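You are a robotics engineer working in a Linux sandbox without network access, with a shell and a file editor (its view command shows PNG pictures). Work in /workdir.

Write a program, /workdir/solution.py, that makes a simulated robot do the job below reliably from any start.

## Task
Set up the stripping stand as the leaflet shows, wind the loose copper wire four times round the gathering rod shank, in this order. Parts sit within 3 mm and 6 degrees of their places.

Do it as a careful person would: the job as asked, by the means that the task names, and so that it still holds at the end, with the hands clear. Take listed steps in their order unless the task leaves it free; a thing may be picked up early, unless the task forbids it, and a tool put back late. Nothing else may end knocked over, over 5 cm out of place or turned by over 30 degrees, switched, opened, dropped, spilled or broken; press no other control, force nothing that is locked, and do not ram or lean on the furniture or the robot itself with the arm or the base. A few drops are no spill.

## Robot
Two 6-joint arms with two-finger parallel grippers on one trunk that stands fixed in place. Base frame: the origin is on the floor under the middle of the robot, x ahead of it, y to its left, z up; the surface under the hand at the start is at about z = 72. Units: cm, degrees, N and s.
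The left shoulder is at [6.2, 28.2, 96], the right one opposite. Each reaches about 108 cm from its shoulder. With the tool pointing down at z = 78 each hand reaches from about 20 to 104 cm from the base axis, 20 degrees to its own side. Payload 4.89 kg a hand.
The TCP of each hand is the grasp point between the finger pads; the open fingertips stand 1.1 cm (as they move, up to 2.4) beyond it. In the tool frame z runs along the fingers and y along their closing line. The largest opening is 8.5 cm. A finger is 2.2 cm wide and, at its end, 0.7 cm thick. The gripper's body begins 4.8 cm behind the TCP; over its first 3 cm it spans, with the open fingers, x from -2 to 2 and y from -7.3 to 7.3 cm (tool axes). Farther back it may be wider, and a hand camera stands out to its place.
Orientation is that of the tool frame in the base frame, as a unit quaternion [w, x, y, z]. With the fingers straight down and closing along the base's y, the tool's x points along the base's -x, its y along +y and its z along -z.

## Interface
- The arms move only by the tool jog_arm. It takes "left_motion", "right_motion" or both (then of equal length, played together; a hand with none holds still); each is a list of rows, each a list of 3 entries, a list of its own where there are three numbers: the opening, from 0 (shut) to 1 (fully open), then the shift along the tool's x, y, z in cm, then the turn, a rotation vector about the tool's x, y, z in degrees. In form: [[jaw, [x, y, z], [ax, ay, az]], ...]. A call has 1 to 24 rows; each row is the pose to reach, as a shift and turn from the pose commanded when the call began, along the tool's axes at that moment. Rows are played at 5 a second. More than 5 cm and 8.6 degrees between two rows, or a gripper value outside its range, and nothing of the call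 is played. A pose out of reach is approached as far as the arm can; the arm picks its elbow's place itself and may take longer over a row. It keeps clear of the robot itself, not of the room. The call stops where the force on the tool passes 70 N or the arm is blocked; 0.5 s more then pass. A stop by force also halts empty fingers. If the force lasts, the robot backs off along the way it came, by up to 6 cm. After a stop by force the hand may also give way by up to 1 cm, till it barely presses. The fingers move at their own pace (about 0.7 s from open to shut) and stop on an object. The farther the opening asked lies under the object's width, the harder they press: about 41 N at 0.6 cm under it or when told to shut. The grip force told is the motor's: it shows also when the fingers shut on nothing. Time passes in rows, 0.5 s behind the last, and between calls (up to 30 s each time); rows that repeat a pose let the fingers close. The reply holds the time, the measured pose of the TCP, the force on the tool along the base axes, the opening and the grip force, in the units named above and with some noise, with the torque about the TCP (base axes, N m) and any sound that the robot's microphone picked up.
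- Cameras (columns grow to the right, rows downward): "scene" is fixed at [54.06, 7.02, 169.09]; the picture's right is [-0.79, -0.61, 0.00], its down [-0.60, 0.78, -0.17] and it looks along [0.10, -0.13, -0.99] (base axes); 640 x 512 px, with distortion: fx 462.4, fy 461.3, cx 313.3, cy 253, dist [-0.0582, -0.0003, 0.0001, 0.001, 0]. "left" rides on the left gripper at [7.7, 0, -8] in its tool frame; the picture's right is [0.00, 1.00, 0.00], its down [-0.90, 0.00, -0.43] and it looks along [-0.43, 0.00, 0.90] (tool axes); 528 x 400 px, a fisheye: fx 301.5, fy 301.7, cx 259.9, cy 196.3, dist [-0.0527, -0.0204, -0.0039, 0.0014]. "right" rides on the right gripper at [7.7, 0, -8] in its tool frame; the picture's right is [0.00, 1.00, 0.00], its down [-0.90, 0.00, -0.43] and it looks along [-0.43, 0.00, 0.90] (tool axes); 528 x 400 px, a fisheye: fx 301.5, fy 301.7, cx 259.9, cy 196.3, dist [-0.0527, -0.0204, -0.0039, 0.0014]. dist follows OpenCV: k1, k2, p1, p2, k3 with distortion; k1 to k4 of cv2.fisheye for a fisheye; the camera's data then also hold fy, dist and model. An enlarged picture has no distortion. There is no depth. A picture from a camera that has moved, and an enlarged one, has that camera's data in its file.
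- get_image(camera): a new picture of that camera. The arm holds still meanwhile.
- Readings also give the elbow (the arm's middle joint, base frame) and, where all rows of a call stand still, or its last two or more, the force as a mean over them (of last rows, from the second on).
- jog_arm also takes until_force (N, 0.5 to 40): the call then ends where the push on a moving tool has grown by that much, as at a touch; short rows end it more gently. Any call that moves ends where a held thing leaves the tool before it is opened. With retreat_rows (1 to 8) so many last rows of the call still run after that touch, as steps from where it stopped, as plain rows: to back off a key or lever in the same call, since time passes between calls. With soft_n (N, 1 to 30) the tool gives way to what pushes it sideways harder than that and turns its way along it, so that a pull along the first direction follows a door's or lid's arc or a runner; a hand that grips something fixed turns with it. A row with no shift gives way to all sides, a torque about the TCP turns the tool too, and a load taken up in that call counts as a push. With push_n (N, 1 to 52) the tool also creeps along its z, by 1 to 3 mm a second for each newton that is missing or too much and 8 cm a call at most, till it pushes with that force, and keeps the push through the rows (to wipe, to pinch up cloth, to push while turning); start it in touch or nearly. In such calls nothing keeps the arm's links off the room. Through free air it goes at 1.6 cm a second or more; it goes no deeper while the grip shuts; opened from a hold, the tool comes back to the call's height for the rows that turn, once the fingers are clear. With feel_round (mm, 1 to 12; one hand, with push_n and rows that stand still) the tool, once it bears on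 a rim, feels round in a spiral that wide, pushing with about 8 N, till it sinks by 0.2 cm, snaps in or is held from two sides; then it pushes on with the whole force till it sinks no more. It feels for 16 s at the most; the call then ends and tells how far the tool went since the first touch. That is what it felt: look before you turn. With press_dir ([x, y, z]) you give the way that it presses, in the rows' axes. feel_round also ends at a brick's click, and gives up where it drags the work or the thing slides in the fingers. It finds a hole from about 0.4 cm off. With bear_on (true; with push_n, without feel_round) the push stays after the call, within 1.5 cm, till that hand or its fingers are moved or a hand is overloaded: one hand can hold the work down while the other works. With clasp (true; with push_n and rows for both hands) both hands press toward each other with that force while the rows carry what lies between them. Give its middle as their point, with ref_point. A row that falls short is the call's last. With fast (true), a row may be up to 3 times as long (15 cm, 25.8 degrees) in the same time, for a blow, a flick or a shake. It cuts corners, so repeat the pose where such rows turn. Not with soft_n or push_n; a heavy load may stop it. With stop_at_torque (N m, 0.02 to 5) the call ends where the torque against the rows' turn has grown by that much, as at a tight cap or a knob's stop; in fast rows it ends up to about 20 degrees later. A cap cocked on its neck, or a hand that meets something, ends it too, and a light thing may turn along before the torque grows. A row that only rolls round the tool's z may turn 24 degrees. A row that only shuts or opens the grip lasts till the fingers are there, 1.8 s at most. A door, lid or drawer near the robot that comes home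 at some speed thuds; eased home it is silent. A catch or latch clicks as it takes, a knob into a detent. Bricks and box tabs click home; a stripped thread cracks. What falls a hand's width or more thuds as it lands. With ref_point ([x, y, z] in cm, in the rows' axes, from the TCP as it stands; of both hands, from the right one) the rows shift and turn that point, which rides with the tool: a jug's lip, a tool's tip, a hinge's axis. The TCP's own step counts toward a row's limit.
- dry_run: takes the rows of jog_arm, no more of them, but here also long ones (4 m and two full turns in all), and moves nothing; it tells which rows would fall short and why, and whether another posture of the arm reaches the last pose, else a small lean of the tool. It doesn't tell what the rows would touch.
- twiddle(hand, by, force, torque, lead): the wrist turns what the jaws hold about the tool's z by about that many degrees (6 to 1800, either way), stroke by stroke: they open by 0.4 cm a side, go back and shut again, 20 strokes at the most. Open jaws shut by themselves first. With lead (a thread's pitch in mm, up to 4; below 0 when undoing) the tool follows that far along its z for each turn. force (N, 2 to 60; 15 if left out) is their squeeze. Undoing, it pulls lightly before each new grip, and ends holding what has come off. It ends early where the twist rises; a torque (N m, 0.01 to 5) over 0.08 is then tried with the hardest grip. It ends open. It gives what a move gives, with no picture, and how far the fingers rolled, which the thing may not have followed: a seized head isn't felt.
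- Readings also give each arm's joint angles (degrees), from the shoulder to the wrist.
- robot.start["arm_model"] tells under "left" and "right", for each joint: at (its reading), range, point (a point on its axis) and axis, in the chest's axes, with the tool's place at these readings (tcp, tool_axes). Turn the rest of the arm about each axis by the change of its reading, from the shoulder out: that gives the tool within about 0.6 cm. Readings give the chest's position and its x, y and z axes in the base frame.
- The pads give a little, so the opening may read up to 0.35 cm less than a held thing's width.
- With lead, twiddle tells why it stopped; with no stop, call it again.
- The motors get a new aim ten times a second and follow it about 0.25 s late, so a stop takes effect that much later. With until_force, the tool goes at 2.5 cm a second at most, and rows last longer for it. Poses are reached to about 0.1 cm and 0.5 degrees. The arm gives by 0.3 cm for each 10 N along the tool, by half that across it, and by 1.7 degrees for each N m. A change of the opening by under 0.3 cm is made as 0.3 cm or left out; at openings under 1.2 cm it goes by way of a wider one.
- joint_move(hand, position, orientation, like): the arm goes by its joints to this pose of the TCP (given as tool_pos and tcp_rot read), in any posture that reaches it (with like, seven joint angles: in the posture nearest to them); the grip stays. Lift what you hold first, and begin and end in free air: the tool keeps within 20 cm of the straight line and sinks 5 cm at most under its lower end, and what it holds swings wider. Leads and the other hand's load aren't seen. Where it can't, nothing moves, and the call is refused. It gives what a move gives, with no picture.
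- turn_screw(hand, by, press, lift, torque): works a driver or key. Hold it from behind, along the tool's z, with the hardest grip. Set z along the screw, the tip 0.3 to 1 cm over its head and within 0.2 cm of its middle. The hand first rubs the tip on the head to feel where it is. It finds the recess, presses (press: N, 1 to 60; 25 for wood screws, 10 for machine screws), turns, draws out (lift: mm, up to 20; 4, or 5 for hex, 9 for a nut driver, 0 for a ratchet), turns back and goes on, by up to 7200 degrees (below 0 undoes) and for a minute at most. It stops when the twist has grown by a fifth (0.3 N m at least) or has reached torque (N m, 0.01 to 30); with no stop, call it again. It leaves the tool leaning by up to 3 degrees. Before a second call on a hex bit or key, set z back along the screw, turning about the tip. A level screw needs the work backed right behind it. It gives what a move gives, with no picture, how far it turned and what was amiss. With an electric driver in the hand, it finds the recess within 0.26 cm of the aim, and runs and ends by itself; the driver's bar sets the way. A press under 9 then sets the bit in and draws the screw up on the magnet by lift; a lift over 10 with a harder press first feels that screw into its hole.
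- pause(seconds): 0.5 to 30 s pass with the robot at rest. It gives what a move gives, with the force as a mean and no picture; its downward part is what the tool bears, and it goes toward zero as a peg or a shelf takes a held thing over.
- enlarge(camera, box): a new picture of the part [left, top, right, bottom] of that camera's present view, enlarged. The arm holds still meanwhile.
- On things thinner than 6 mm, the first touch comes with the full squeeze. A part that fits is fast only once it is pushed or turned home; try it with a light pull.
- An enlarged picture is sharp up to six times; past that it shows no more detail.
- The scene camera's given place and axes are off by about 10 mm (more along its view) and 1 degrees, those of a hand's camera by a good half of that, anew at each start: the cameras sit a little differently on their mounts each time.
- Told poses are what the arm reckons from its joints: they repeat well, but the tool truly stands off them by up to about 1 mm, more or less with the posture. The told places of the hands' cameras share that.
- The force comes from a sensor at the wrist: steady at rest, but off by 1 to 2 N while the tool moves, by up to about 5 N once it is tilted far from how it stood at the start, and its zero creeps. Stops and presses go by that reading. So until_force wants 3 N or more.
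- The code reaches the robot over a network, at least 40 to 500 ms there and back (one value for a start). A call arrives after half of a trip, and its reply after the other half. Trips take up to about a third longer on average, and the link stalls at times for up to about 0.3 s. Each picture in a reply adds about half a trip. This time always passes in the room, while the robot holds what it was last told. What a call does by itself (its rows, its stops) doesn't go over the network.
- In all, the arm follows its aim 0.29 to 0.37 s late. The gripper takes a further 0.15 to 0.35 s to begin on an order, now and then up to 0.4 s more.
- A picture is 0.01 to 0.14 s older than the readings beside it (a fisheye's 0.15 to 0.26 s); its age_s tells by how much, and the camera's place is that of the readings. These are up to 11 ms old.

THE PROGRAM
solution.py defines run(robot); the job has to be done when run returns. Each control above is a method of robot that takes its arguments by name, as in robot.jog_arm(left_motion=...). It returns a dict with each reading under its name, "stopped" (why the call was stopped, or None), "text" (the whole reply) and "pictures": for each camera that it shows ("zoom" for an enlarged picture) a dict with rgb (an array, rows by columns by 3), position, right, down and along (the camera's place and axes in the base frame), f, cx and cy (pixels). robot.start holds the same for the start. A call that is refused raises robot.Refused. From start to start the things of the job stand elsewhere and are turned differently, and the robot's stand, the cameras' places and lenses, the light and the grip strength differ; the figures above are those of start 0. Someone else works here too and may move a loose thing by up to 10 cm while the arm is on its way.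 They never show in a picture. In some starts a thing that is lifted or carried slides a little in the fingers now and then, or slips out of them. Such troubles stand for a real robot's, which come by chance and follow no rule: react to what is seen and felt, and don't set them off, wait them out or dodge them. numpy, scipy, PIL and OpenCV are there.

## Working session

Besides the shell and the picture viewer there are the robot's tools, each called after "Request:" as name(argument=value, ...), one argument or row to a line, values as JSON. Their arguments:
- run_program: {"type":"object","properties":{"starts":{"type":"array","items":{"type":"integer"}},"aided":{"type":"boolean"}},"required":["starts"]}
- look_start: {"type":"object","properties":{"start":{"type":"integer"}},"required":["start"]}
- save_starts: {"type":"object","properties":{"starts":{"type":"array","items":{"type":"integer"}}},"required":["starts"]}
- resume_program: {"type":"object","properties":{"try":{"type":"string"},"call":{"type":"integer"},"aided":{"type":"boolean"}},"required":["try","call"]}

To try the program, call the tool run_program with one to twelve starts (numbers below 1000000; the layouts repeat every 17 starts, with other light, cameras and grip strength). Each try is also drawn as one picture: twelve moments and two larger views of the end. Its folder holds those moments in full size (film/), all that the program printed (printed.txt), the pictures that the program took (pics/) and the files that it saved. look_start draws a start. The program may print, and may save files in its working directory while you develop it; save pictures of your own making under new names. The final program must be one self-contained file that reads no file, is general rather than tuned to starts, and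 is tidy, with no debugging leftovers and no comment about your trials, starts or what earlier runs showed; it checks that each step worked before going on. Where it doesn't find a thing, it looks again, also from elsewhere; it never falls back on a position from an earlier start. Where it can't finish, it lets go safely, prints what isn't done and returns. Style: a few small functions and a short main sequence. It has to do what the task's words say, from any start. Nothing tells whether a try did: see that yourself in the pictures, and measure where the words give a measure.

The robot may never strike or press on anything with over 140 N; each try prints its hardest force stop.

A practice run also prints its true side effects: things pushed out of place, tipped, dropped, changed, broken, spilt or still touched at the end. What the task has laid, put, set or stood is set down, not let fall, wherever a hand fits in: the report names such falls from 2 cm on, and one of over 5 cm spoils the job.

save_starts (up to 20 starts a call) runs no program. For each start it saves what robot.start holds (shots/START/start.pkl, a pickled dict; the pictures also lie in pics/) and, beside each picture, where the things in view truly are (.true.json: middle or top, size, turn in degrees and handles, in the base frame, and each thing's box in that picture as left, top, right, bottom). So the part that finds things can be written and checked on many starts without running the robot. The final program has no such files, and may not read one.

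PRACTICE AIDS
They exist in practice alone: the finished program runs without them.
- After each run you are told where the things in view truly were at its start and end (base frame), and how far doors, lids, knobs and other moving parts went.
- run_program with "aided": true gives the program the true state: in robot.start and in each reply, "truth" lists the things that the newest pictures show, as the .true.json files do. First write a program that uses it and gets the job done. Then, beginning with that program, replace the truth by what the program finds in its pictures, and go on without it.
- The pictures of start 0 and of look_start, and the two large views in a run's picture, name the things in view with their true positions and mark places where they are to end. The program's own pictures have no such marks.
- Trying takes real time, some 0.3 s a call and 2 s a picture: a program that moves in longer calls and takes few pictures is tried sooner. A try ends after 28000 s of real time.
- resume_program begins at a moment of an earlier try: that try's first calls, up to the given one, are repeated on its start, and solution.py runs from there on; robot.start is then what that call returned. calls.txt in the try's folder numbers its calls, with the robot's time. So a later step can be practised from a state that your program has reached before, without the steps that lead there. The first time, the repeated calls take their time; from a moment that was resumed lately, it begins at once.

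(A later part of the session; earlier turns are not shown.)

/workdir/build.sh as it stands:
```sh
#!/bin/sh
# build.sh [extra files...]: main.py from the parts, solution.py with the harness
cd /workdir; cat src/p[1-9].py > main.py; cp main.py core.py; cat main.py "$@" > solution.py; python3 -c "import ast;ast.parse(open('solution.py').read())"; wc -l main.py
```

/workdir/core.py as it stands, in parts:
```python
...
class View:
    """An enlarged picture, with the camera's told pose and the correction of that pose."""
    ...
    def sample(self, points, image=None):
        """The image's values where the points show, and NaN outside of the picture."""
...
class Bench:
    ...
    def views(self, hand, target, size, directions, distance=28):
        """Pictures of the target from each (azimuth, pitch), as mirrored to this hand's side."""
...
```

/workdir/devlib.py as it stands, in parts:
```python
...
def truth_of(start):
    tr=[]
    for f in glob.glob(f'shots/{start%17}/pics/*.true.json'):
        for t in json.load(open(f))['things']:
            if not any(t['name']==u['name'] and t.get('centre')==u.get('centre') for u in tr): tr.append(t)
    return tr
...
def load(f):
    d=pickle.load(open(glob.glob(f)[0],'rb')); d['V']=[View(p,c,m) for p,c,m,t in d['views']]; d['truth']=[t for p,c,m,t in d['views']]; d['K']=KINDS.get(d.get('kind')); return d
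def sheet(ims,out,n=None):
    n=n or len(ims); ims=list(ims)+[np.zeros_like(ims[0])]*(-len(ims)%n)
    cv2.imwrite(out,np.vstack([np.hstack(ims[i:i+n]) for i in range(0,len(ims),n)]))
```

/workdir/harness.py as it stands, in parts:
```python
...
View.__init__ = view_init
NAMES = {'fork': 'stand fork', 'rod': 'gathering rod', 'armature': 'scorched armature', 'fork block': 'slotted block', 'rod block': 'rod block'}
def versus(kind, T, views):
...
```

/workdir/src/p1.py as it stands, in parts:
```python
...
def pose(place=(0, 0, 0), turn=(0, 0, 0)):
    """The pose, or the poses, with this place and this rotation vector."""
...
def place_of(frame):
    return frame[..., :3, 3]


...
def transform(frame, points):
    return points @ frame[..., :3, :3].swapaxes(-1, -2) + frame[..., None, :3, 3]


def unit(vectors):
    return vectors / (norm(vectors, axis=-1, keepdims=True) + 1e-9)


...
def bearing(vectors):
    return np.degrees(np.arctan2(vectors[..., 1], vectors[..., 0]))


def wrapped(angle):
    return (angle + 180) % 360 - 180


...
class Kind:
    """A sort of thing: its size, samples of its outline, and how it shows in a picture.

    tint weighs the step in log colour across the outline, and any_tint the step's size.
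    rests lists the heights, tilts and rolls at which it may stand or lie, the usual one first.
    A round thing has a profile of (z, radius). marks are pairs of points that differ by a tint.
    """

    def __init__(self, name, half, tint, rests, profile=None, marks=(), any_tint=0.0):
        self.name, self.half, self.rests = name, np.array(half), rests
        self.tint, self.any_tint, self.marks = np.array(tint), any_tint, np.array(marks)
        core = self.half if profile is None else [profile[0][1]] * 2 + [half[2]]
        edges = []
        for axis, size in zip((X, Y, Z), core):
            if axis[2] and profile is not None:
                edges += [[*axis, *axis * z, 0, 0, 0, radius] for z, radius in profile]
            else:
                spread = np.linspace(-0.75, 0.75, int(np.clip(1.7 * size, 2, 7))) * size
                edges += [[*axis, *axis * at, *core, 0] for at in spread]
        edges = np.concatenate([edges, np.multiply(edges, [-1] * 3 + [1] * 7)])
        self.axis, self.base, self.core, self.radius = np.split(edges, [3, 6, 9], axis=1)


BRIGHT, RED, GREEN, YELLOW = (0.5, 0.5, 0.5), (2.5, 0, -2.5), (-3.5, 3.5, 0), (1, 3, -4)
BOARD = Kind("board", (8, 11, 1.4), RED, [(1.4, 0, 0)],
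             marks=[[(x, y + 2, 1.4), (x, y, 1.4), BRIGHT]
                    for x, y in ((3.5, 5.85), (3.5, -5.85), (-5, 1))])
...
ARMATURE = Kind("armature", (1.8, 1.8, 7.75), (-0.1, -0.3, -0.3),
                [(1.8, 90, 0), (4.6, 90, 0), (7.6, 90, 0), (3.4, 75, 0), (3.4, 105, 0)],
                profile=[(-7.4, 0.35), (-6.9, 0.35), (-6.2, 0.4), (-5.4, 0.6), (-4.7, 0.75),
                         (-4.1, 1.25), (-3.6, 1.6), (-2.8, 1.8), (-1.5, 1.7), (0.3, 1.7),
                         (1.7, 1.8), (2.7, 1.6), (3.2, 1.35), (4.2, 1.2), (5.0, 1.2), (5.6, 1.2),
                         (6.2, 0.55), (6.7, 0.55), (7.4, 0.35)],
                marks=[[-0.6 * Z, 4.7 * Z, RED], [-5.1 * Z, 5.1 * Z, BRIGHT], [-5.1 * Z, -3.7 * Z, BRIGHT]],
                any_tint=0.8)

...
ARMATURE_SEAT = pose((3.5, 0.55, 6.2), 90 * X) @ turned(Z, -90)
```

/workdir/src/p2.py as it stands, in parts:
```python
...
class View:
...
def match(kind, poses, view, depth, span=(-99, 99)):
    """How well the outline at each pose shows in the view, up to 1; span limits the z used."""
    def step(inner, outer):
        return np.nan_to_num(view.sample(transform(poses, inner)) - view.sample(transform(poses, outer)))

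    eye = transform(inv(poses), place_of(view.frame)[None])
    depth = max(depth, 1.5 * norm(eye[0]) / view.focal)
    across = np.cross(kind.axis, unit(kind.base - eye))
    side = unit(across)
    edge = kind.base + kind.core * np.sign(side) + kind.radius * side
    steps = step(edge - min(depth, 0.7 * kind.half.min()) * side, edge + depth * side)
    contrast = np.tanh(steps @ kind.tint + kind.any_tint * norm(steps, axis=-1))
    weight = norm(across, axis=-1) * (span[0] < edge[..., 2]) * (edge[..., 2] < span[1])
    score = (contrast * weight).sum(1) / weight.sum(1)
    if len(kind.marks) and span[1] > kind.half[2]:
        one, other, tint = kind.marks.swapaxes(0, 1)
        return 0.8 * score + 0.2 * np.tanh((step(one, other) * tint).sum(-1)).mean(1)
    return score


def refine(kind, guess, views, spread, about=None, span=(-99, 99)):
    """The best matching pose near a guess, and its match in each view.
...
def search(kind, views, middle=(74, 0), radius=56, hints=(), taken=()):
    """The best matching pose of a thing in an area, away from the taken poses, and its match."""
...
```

View /workdir/tmp/a.png

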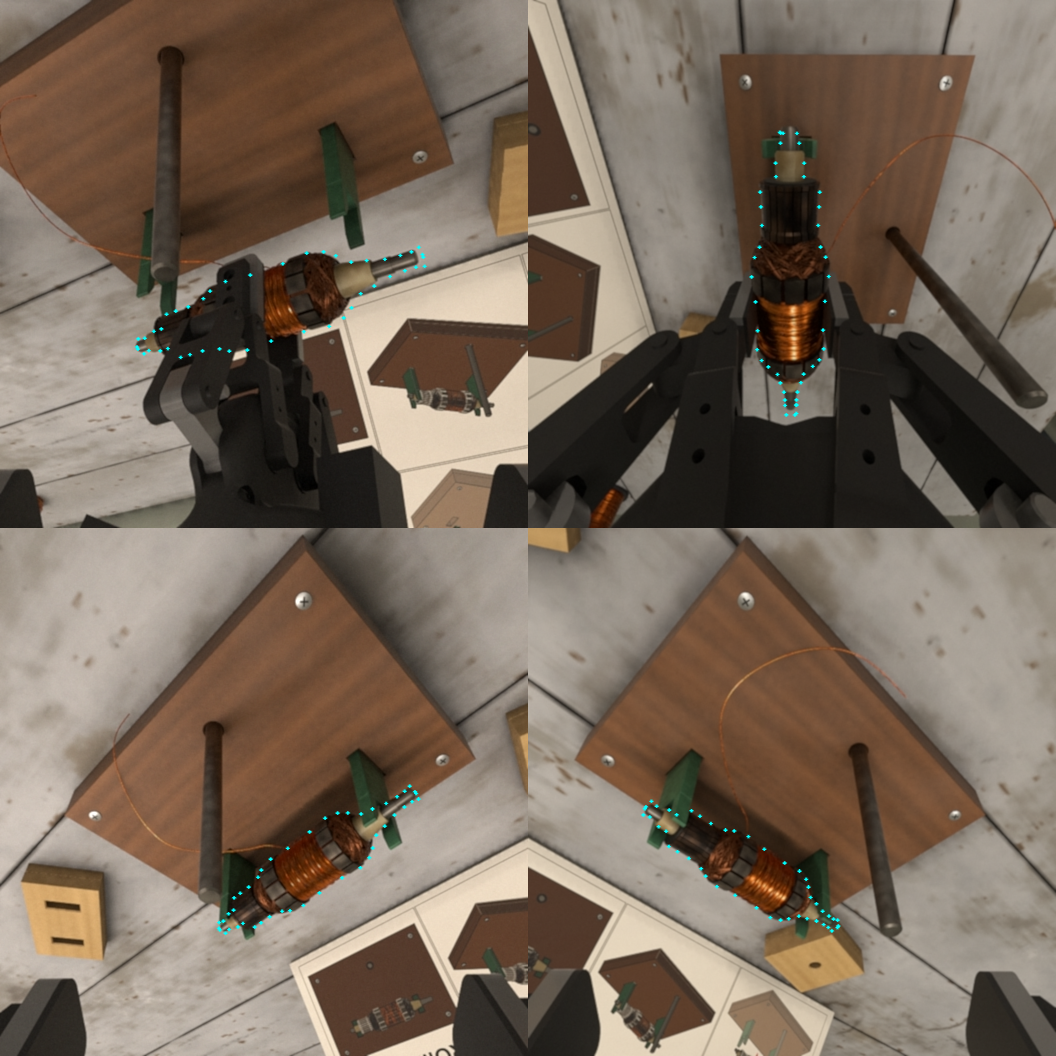

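```bash
cd /workdir && OMP_NUM_THREADS=1 python3 - <<'E'
from devlib import *
rows=[]
prof=np.array([(-7.75,.35),(-6.6,.35),(-6.55,.4),(-5.8,.4),(-5.79,.55),(-4.3,.8),(-4.29,1.0),(-3.3,1.7),(-3.29,1.8),(-2.3,1.8),(-2.29,1.7),(1.1,1.7),(1.11,1.8),(2.25,1.8),(2.26,1.7),(3.55,1.1),(3.56,1.2),(5.85,1.2),(5.86,.55),(6.95,.55),(6.96,.35),(7.75,.35)])
for f in sorted(glob.glob('runs/018_start*/f0*.pkl')):
    d=load(f)
    if d['K'] is not ARMATURE or len(d['V'])>2: continue
    for v,tr in zip(d['V'],d['truth']):
        t=[t for t in tr if t['name']=='scorched armature']
        if not t: continue
        t=t[0]
        if t['centre'][2]>74: continue
        T=pose(t['centre'],(t['yaw']+90)*Z)@ARMATURE_SEAT; T[:3,3]=t['centre']
        eye=transform(inv(T),place_of(v.frame)[None])[0]
        ang=np.degrees(np.arctan2(eye[2],norm(eye[:2])))
        if abs(ang)>25: continue
        e=unit(eye*[1,1,0]); s=np.cross(Z,e)
        zz=np.arange(-8.5,8.5,.0125); uu=np.arange(-2.2,2.2,.025)
        r=np.interp(zz,*prof.T,left=0,right=0)
        P=zz[None,:,None]*Z+uu[:,None,None]*s+np.sqrt(np.maximum(r[None]**2-uu[:,None]**2,0))[...,None]*e
        im=np.nan_to_num(v.sample(transform(T,P.reshape(-1,3)).reshape(P.shape),v.rgb))[...,::-1].astype(np.uint8).copy()
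        for z in range(-8,9): cv2.line(im,(int((z+8.5)/.0125),0),(int((z+8.5)/.0125),14),(255,255,0),1)
        cv2.putText(im,f'{f[9:21]} {ang:.0f}',(5,170),0,.5,(0,255,255))
        rows.append(im)
print(len(rows)); sheet(rows[::max(1,len(rows)//6)][:6],'tmp/a.png',1)
E
```

```text
16
```

View /workdir/tmp/a.png

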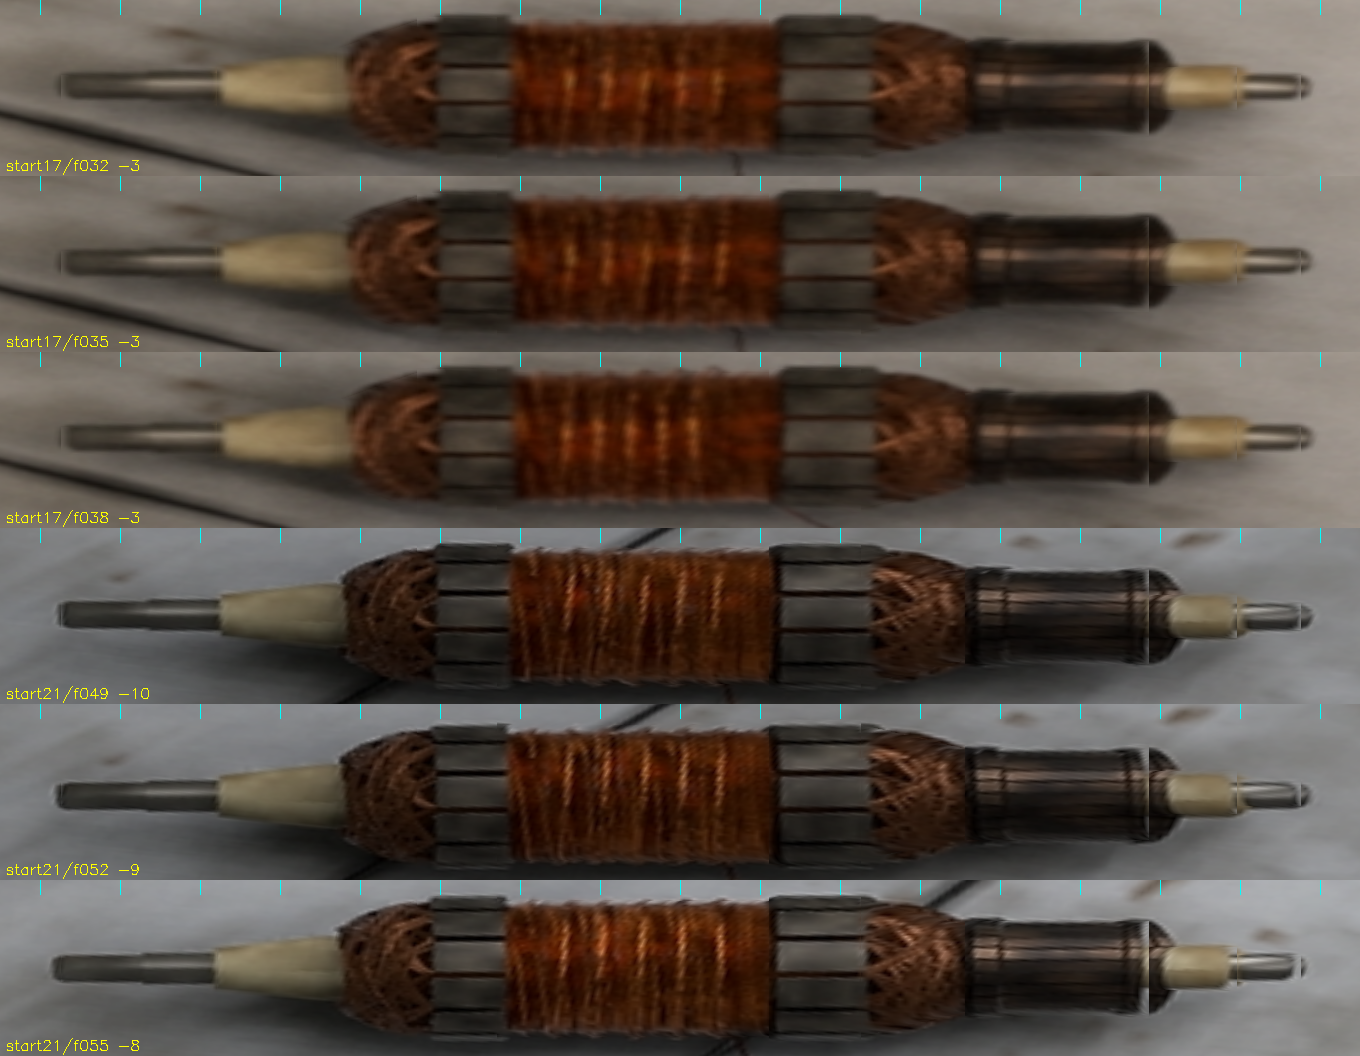

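```bash
cd /workdir && python3 - <<'E'
p='src/p1.py'; s=open(p).read()
s=s.replace("""    A round thing has a profile of (z, radius). marks are pairs of points that differ by a tint.
    \"\"\"

    def __init__(self, name, half, tint, rests, profile=None, marks=(), any_tint=0.0):
        self.name, self.half, self.rests = name, np.array(half), rests
        self.tint, self.any_tint, self.marks = np.array(tint), any_tint, np.array(marks)
""","""    marks are pairs of points that differ by a tint. A round thing has a profile of (z, radius),
    and may have bands of (z, radius, tint) where its colour changes along the axle.
    \"\"\"

    def __init__(self, name, half, tint, rests, marks=(), profile=None, bands=(), any_tint=0.0):
        self.name, self.half, self.rests, self.any_tint = name, np.array(half), rests, any_tint
        self.tint, self.marks = np.array(tint), np.array(marks)
        self.bands = np.array([np.hstack(band) for band in bands])
""")
a=s.index('BRIGHT, RED'); b=s.index('BOARD = Kind')
s=s[:a]+"BRIGHT, RED, GREEN, YELLOW = np.array([(0.5, 0.5, 0.5), (2.5, 0, -2.5), (-3.5, 3.5, 0), (1, 3, -4)])\n"+s[b:]
a=s.index('                profile=[(-7.4'); b=s.index('                any_tint=0.8')
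s=s[:a]+"""                profile=[(-7.4, 0.35), (-6.9, 0.35), (-6.2, 0.4), (-5.4, 0.55), (-4.6, 0.72),
                         (-3.8, 1.25), (-3.3, 1.55), (-2.6, 1.75), (-1.5, 1.65), (0.3, 1.65),
                         (1.8, 1.75), (2.7, 1.6), (3.2, 1.4), (4.2, 1.15), (5.0, 1.1), (5.7, 1.15),
                         (6.4, 0.53), (6.8, 0.53), (7.4, 0.33)],
                bands=[(-5.75, 0.45, YELLOW), (-4.2, 0.8, -BRIGHT), (-3.03, 1.7, -RED), (-2.11, 1.7, RED),
                       (1.21, 1.7, -RED), (2.41, 1.7, RED), (6.07, 0.55, BRIGHT), (7.04, 0.45, -YELLOW)],
"""+s[b:]
open(p,'w').write(s)
p='src/p2.py'; s=open(p).read()
s=s.replace("""        return 0.8 * score + 0.2 * np.tanh((step(one, other) * tint).sum(-1)).mean(1)
    return score
""","""        score = 0.8 * score + 0.2 * np.tanh((step(one, other) * tint).sum(-1)).mean(1)
    if len(kind.bands):
        z, radius, tint = np.split(kind.bands, [1, 2], axis=1)
        facing = z * Z + radius * unit(eye * (1, 1, 0))
        steps = step(facing + depth * Z, facing - depth * Z)
        score = 0.65 * score + 0.35 * np.tanh((steps * tint).sum(-1)).mean(1)
    return score
""")
open(p,'w').write(s)
E
./build.sh harness.py; cat > t8.py <<'E'
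from devlib import *
import sys
np.set_printoptions(precision=2, suppress=True, linewidth=200)
NAMES = {'fork': 'stand fork', 'rod': 'gathering rod', 'armature': 'scorched armature'}
for f in sorted(glob.glob(sys.argv[1])):
    d=load(f)
    if d['kind']!=sys.argv[2]: continue
    if 'guess' in d: T,s=refine(d['K'],d['guess'],d['V'],d['spread'],d['about'],d['span'])
    else: T,s=search(d['K'],d['V'],*d['a'],**d['k'])
    c=[t for tr in d['truth'][::-1] for t in (tr or []) if t['name']==NAMES[d['kind']]]
    t=min(c,key=lambda t:norm(place_of(T)-t['centre']))
    print(f[9:],len(d['V']),np.round(s,2),'old',place_of(d['T'])-t['centre'],'new',place_of(T)-t['centre'],'z',T[:3,2],'yaw',round(wrapped(bearing(T[:3,2 if d['K'] is ARMATURE else 0])-t['yaw']),1))
E
OMP_NUM_THREADS=1 python3 t8.py 'runs/018_*/f0*.pkl' armature
```

```text
751 main.py
start17/f004_search.pkl 4 0.45 old [ 0.1  -0.06 -0.02] new [ 0.67 -1.55 -0.01] z [-0.46  0.89  0.05] yaw -179.6
start17/f032_search.pkl 2 0.72 old [ 0.11 -0.05 -0.04] new [-0.    0.02  0.08] z [ 0.45 -0.89 -0.01] yaw -0.1
start17/f033_refine.pkl 1 [0.69] old [ 0.07 -0.05 -0.04] new [ 0.04 -0.05 -0.01] z [ 0.45 -0.89  0.01] yaw -0.2
start17/f034_search.pkl 4 0.7 old [ 0.06 -0.07  0.02] new [ 0.1  -0.01 -0.02] z [ 0.45 -0.89  0.  ] yaw -0.2
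start17/f035_search.pkl 2 0.72 old [ 0.06 -0.03  0.02] new [-0.01  0.03  0.11] z [ 0.46 -0.89 -0.01] yaw 0.3
start17/f036_refine.pkl 1 [0.69] old [ 0.05 -0.07  0.02] new [ 0.04 -0.06  0.06] z [ 0.46 -0.89  0.02] yaw 0.2
start17/f037_search.pkl 4 0.68 old [ 0.15 -0.07 -0.02] new [ 0.14 -0.   -0.05] z [ 0.44 -0.9   0.01] yaw -0.8
start17/f038_search.pkl 2 0.72 old [ 0.1  -0.06  0.01] new [0.01 0.01 0.11] z [ 0.46 -0.89 -0.01] yaw 0.1
start17/f039_refine.pkl 1 [0.69] old [ 0.04 -0.04  0.01] new [ 0.02 -0.08  0.02] z [ 0.46 -0.89  0.02] yaw 0.2
start17/f040_search.pkl 4 0.55 old [ 2.24  0.01 -5.71] new [ 0.07 -0.04  0.  ] z [-0.   -1.   -0.01] yaw -0.1
start17/f041_search.pkl 2 0.63 old [-0.04 -0.07  0.16] new [-0.02  0.03  0.19] z [-0.02 -1.    0.02] yaw -1.0
start17/f042_refine.pkl 1 [0.65] old [0.03 0.05 0.17] new [0.   0.02 0.09] z [-0.01 -1.    0.01] yaw -0.3
start17/f043_refine.pkl 2 [0.65 0.63] old [-0.05  0.25  0.16] new [-0.05  0.03  0.16] z [-0.   -1.   -0.03] yaw -0.2
start17/f044_refine.pkl 2 [0.64 0.63] old [-0.04  0.23  0.16] new [-0.05  0.03  0.15] z [-0.   -1.   -0.04] yaw -0.2
start17/f045_refine.pkl 2 [0.68 0.67] old [ 0.07 -0.01  0.04] new [0.01 0.04 0.11] z [-0.   -1.    0.05] yaw -0.1
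start21/f004_search.pkl 4 0.75 old [ 0.2   0.04 -0.09] new [ 0.11 -0.01 -0.  ] z [-0.78 -0.62 -0.  ] yaw -0.5
start21/f032_search.pkl 4 0.74 old [ 0.2  -0.04  0.04] new [ 0.15 -0.08  0.01] z [-0.78 -0.63  0.  ] yaw -0.1
start21/f035_search.pkl 4 0.75 old [ 0.22  0.01 -0.09] new [ 0.14 -0.05 -0.02] z [-0.78 -0.62  0.  ] yaw -0.5
start21/f049_search.pkl 2 0.74 old [0.01 0.03 0.04] new [0.03 0.03 0.09] z [-0.78 -0.63 -0.01] yaw -0.2
start21/f050_refine.pkl 1 [0.75] old [-0.    0.04  0.02] new [0.01 0.05 0.03] z [-0.78 -0.62  0.  ] yaw -0.3
start21/f051_search.pkl 4 0.75 old [ 0.15  0.07 -0.11] new [ 0.14  0.06 -0.06] z [-0.79 -0.61 -0.01] yaw -0.2
start21/f052_search.pkl 2 0.73 old [-0.02  0.09 -0.03] new [0.01 0.12 0.07] z [-0.78 -0.62 -0.02] yaw 0.4
start21/f053_refine.pkl 1 [0.75] old [0.01 0.09 0.05] new [0.1  0.12 0.02] z [-0.79 -0.61 -0.03] yaw -0.1
start21/f054_search.pkl 4 0.72 old [0.26 0.05 0.04] new [ 0.19 -0.02  0.02] z [-0.81 -0.59 -0.02] yaw 0.3
start21/f055_search.pkl 2 0.74 old [0.06 0.06 0.02] new [0.05 0.09 0.1 ] z [-0.8  -0.6  -0.01] yaw 0.5
start21/f056_refine.pkl 1 [0.76] old [ 0.02  0.07 -0.02] new [0.02 0.08 0.05] z [-0.8  -0.59  0.  ] yaw 0.4
start21/f057_search.pkl 4 0.73 old [ 0.28  0.04 -0.1 ] new [ 0.24 -0.04 -0.07] z [-0.81 -0.59 -0.01] yaw 0.2
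start21/f058_search.pkl 2 0.73 old [ 0.11  0.09 -0.01] new [0.12 0.14 0.01] z [-0.81 -0.59 -0.01] yaw 0.3
start21/f059_refine.pkl 1 [0.75] old [ 0.06  0.12 -0.01] new [ 0.11  0.07 -0.  ] z [-0.81 -0.58 -0.02] yaw -0.3
start21/f060_search.pkl 4 0.73 old [ 0.28 -0.04 -0.08] new [ 0.22 -0.08 -0.06] z [-0.81 -0.58 -0.01] yaw -0.3
start21/f061_search.pkl 2 0.73 old [ 0.09  0.03 -0.03] new [ 0.09  0.09 -0.02] z [-0.81 -0.59 -0.02] yaw -0.0
start21/f062_refine.pkl 1 [0.75] old [0.03 0.02 0.01] new [ 0.08 -0.02  0.01] z [-0.82 -0.58 -0.  ] yaw -0.8
```

```bash
cd /workdir && sed -n 214,222p runs/018_start21/calls.txt | cut -c1-260; ls runs/018_start21/film
```

```text
214 489.9 s jog_arm
215 494.1 s jog_arm
216 497.2 s jog_arm
217 498.6 s jog_arm
218 500.3 s jog_arm
219 504.1 s jog_arm
220 508.6 s jog_arm
221 508.7 s enlarge
222 511.8 s jog_arm
00_0s.png
01_25s.png
02_68s.png
03_106s.png
04_140s.png
05_180s.png
06_227s.png
07_294s.png
08_375s.png
09_488s.png
10_608s.png
11_730s.png
```

View /workdir/runs/018_start21/film.png

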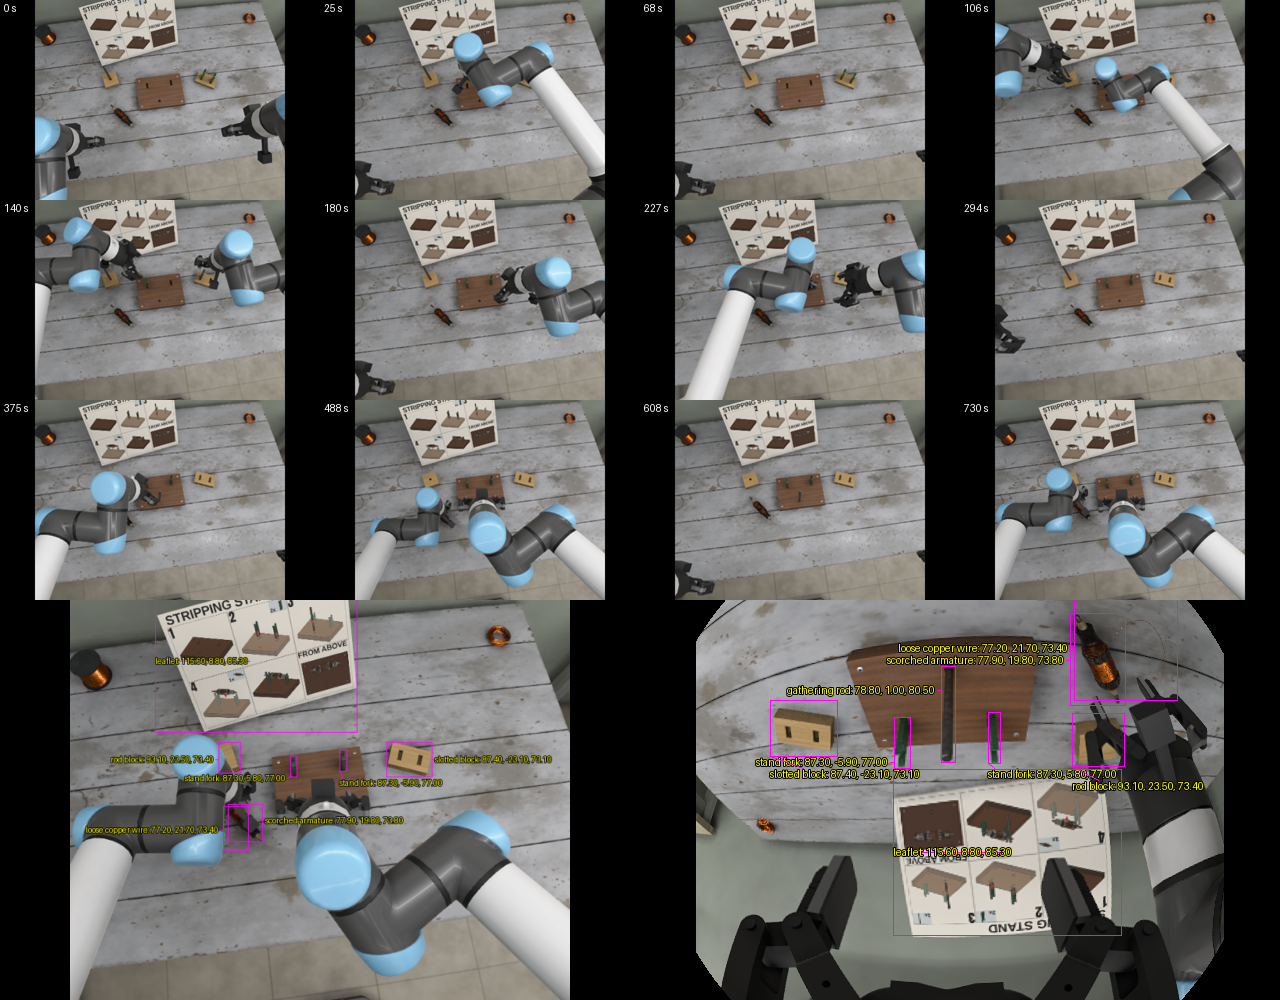

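```bash
cd /workdir && OMP_NUM_THREADS=1 python3 - <<'E'
from devlib import *
np.set_printoptions(precision=1, suppress=True, linewidth=200)
for s in range(17):
    tr=truth_of(s)
    ds=[d for d in glob.glob('runs/01[56]_start*') if int(d.split('start')[1])%17==s]
    b=None
    if ds:
        keep,_=pickle.load(open(ds[0]+'/views.pkl','rb'))
        V=[View(p,c,pose()) for p,c,tag in keep if tag=='wide']; b=place_of(search(BOARD,V)[0])
    L=[t for t in tr if t['name']=='leaflet']
    o=[(t['name'][:12],t['centre'][:2],t.get('foot_top_z',[0,0])[1]) for t in tr if t['name'] not in('leaflet','stand fork','gathering rod','loose copper wire','gathering rod shank') and 'centre' in t]
    print(s,b,[(np.array(l['centre'])-(b if b is not None else 0),l['yaw'],l['size']) for l in L], o)
E
```

```text
0 [73.5 -5.2 73.4] [] [('scorched arm', [70.3, 22.6], 75.6), ('slotted bloc', [72.2, -27.6], 74.2), ('rod block', [86.5, 11.1], 74.8)]
1 [ 69.  -10.2  73.4] [(array([28.7, -9.5, 11.9]), -90.0, [42.0, 19.3, 26.5])] [('scorched arm', [62.6, 14.3], 75.6), ('slotted bloc', [69.4, -29.6], 74.2), ('rod block', [80.2, 9.3], 74.8)]
2 [74.2 -4.8 73.4] [] [('scorched arm', [64.5, 16.3], 75.6), ('rod block', [87.3, 14.4], 74.8), ('slotted bloc', [84.2, -27.2], 74.2)]
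3 [68.9  5.5 73.4] [] [('scorched arm', [61.7, 23.1], 75.6), ('slotted bloc', [79.4, -16.5], 74.2), ('rod block', [82.1, 26.4], 74.8)]
4 [83.5 -0.7 73.4] [] [('scorched arm', [74.2, 19.4], 75.6), ('rod block', [93.2, 23.4], 74.8)]
5 [73.7  0.2 73.4] [] [('scorched arm', [90.9, 6.4], 75.6), ('slotted bloc', [85.6, -21.6], 74.2), ('rod block', [83.8, 24.7], 74.8)]
6 [74.3 -0.1 73.4] [] [('scorched arm', [67.5, 17.2], 75.6), ('slotted bloc', [60.4, -21.3], 74.2), ('rod block', [83.2, 17.9], 74.8)]
7 [79.2  0.  73.4] [] [('scorched arm', [72.9, 25.2], 75.6), ('rod block', [94.4, 17.6], 74.8), ('slotted bloc', [88.8, -21.4], 74.2)]
8 [ 73.9 -10.7  73.4] [] [('scorched arm', [70.7, 11.6], 75.6), ('slotted bloc', [76.3, -29.1], 74.2), ('rod block', [82.4, 14.1], 74.8)]
9 [79.  -4.7 73.4] [] [('scorched arm', [75.3, 10.4], 75.6), ('slotted bloc', [77.8, -29.8], 74.2), ('rod block', [87.9, 21.2], 74.8)]
10 [68.5 -4.6 73.4] [(array([27.8, 13.2, 11.9]), -93.0, [42.0, 19.3, 26.5])] [('scorched arm', [61.4, 16.4], 75.6), ('rod block', [78.2, 12.6], 74.8), ('slotted bloc', [73.9, -27.8], 74.2)]
11 [84.2 -5.  73.4] [] [('scorched arm', [74.5, 11.9], 75.6), ('slotted bloc', [75.0, -25.2], 74.2)]
12 [74.2 -0.3 73.4] [(array([30.4,  7.5, 11.9]), -102.0, [42.0, 19.3, 26.5])] [('scorched arm', [72.3, 26.0], 75.6), ('slotted bloc', [62.4, -18.8], 74.2), ('rod block', [83.0, 23.7], 74.8)]
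13 [68.8 -4.5 73.4] [] [('scorched arm', [67.7, 21.2], 75.6), ('slotted bloc', [61.1, -27.5], 74.2)]
14 None [] [('scorched arm', [64.5, 12.1], 75.6), ('slotted bloc', [75.9, -30.4], 74.2), ('rod block', [90.8, 8.7], 74.8)]
15 [74.  -0.7 73.4] [(array([26.2, -1.1, 11.9]), -89.0, [42.0, 19.3, 26.5])] [('scorched arm', [75.8, 21.8], 75.6), ('slotted bloc', [75.0, -19.6], 74.2), ('rod block', [84.0, 23.2], 74.8)]
16 None [] [('scorched arm', [76.6, 19.2], 75.6), ('slotted bloc', [68.8, -23.8], 74.2)]
```

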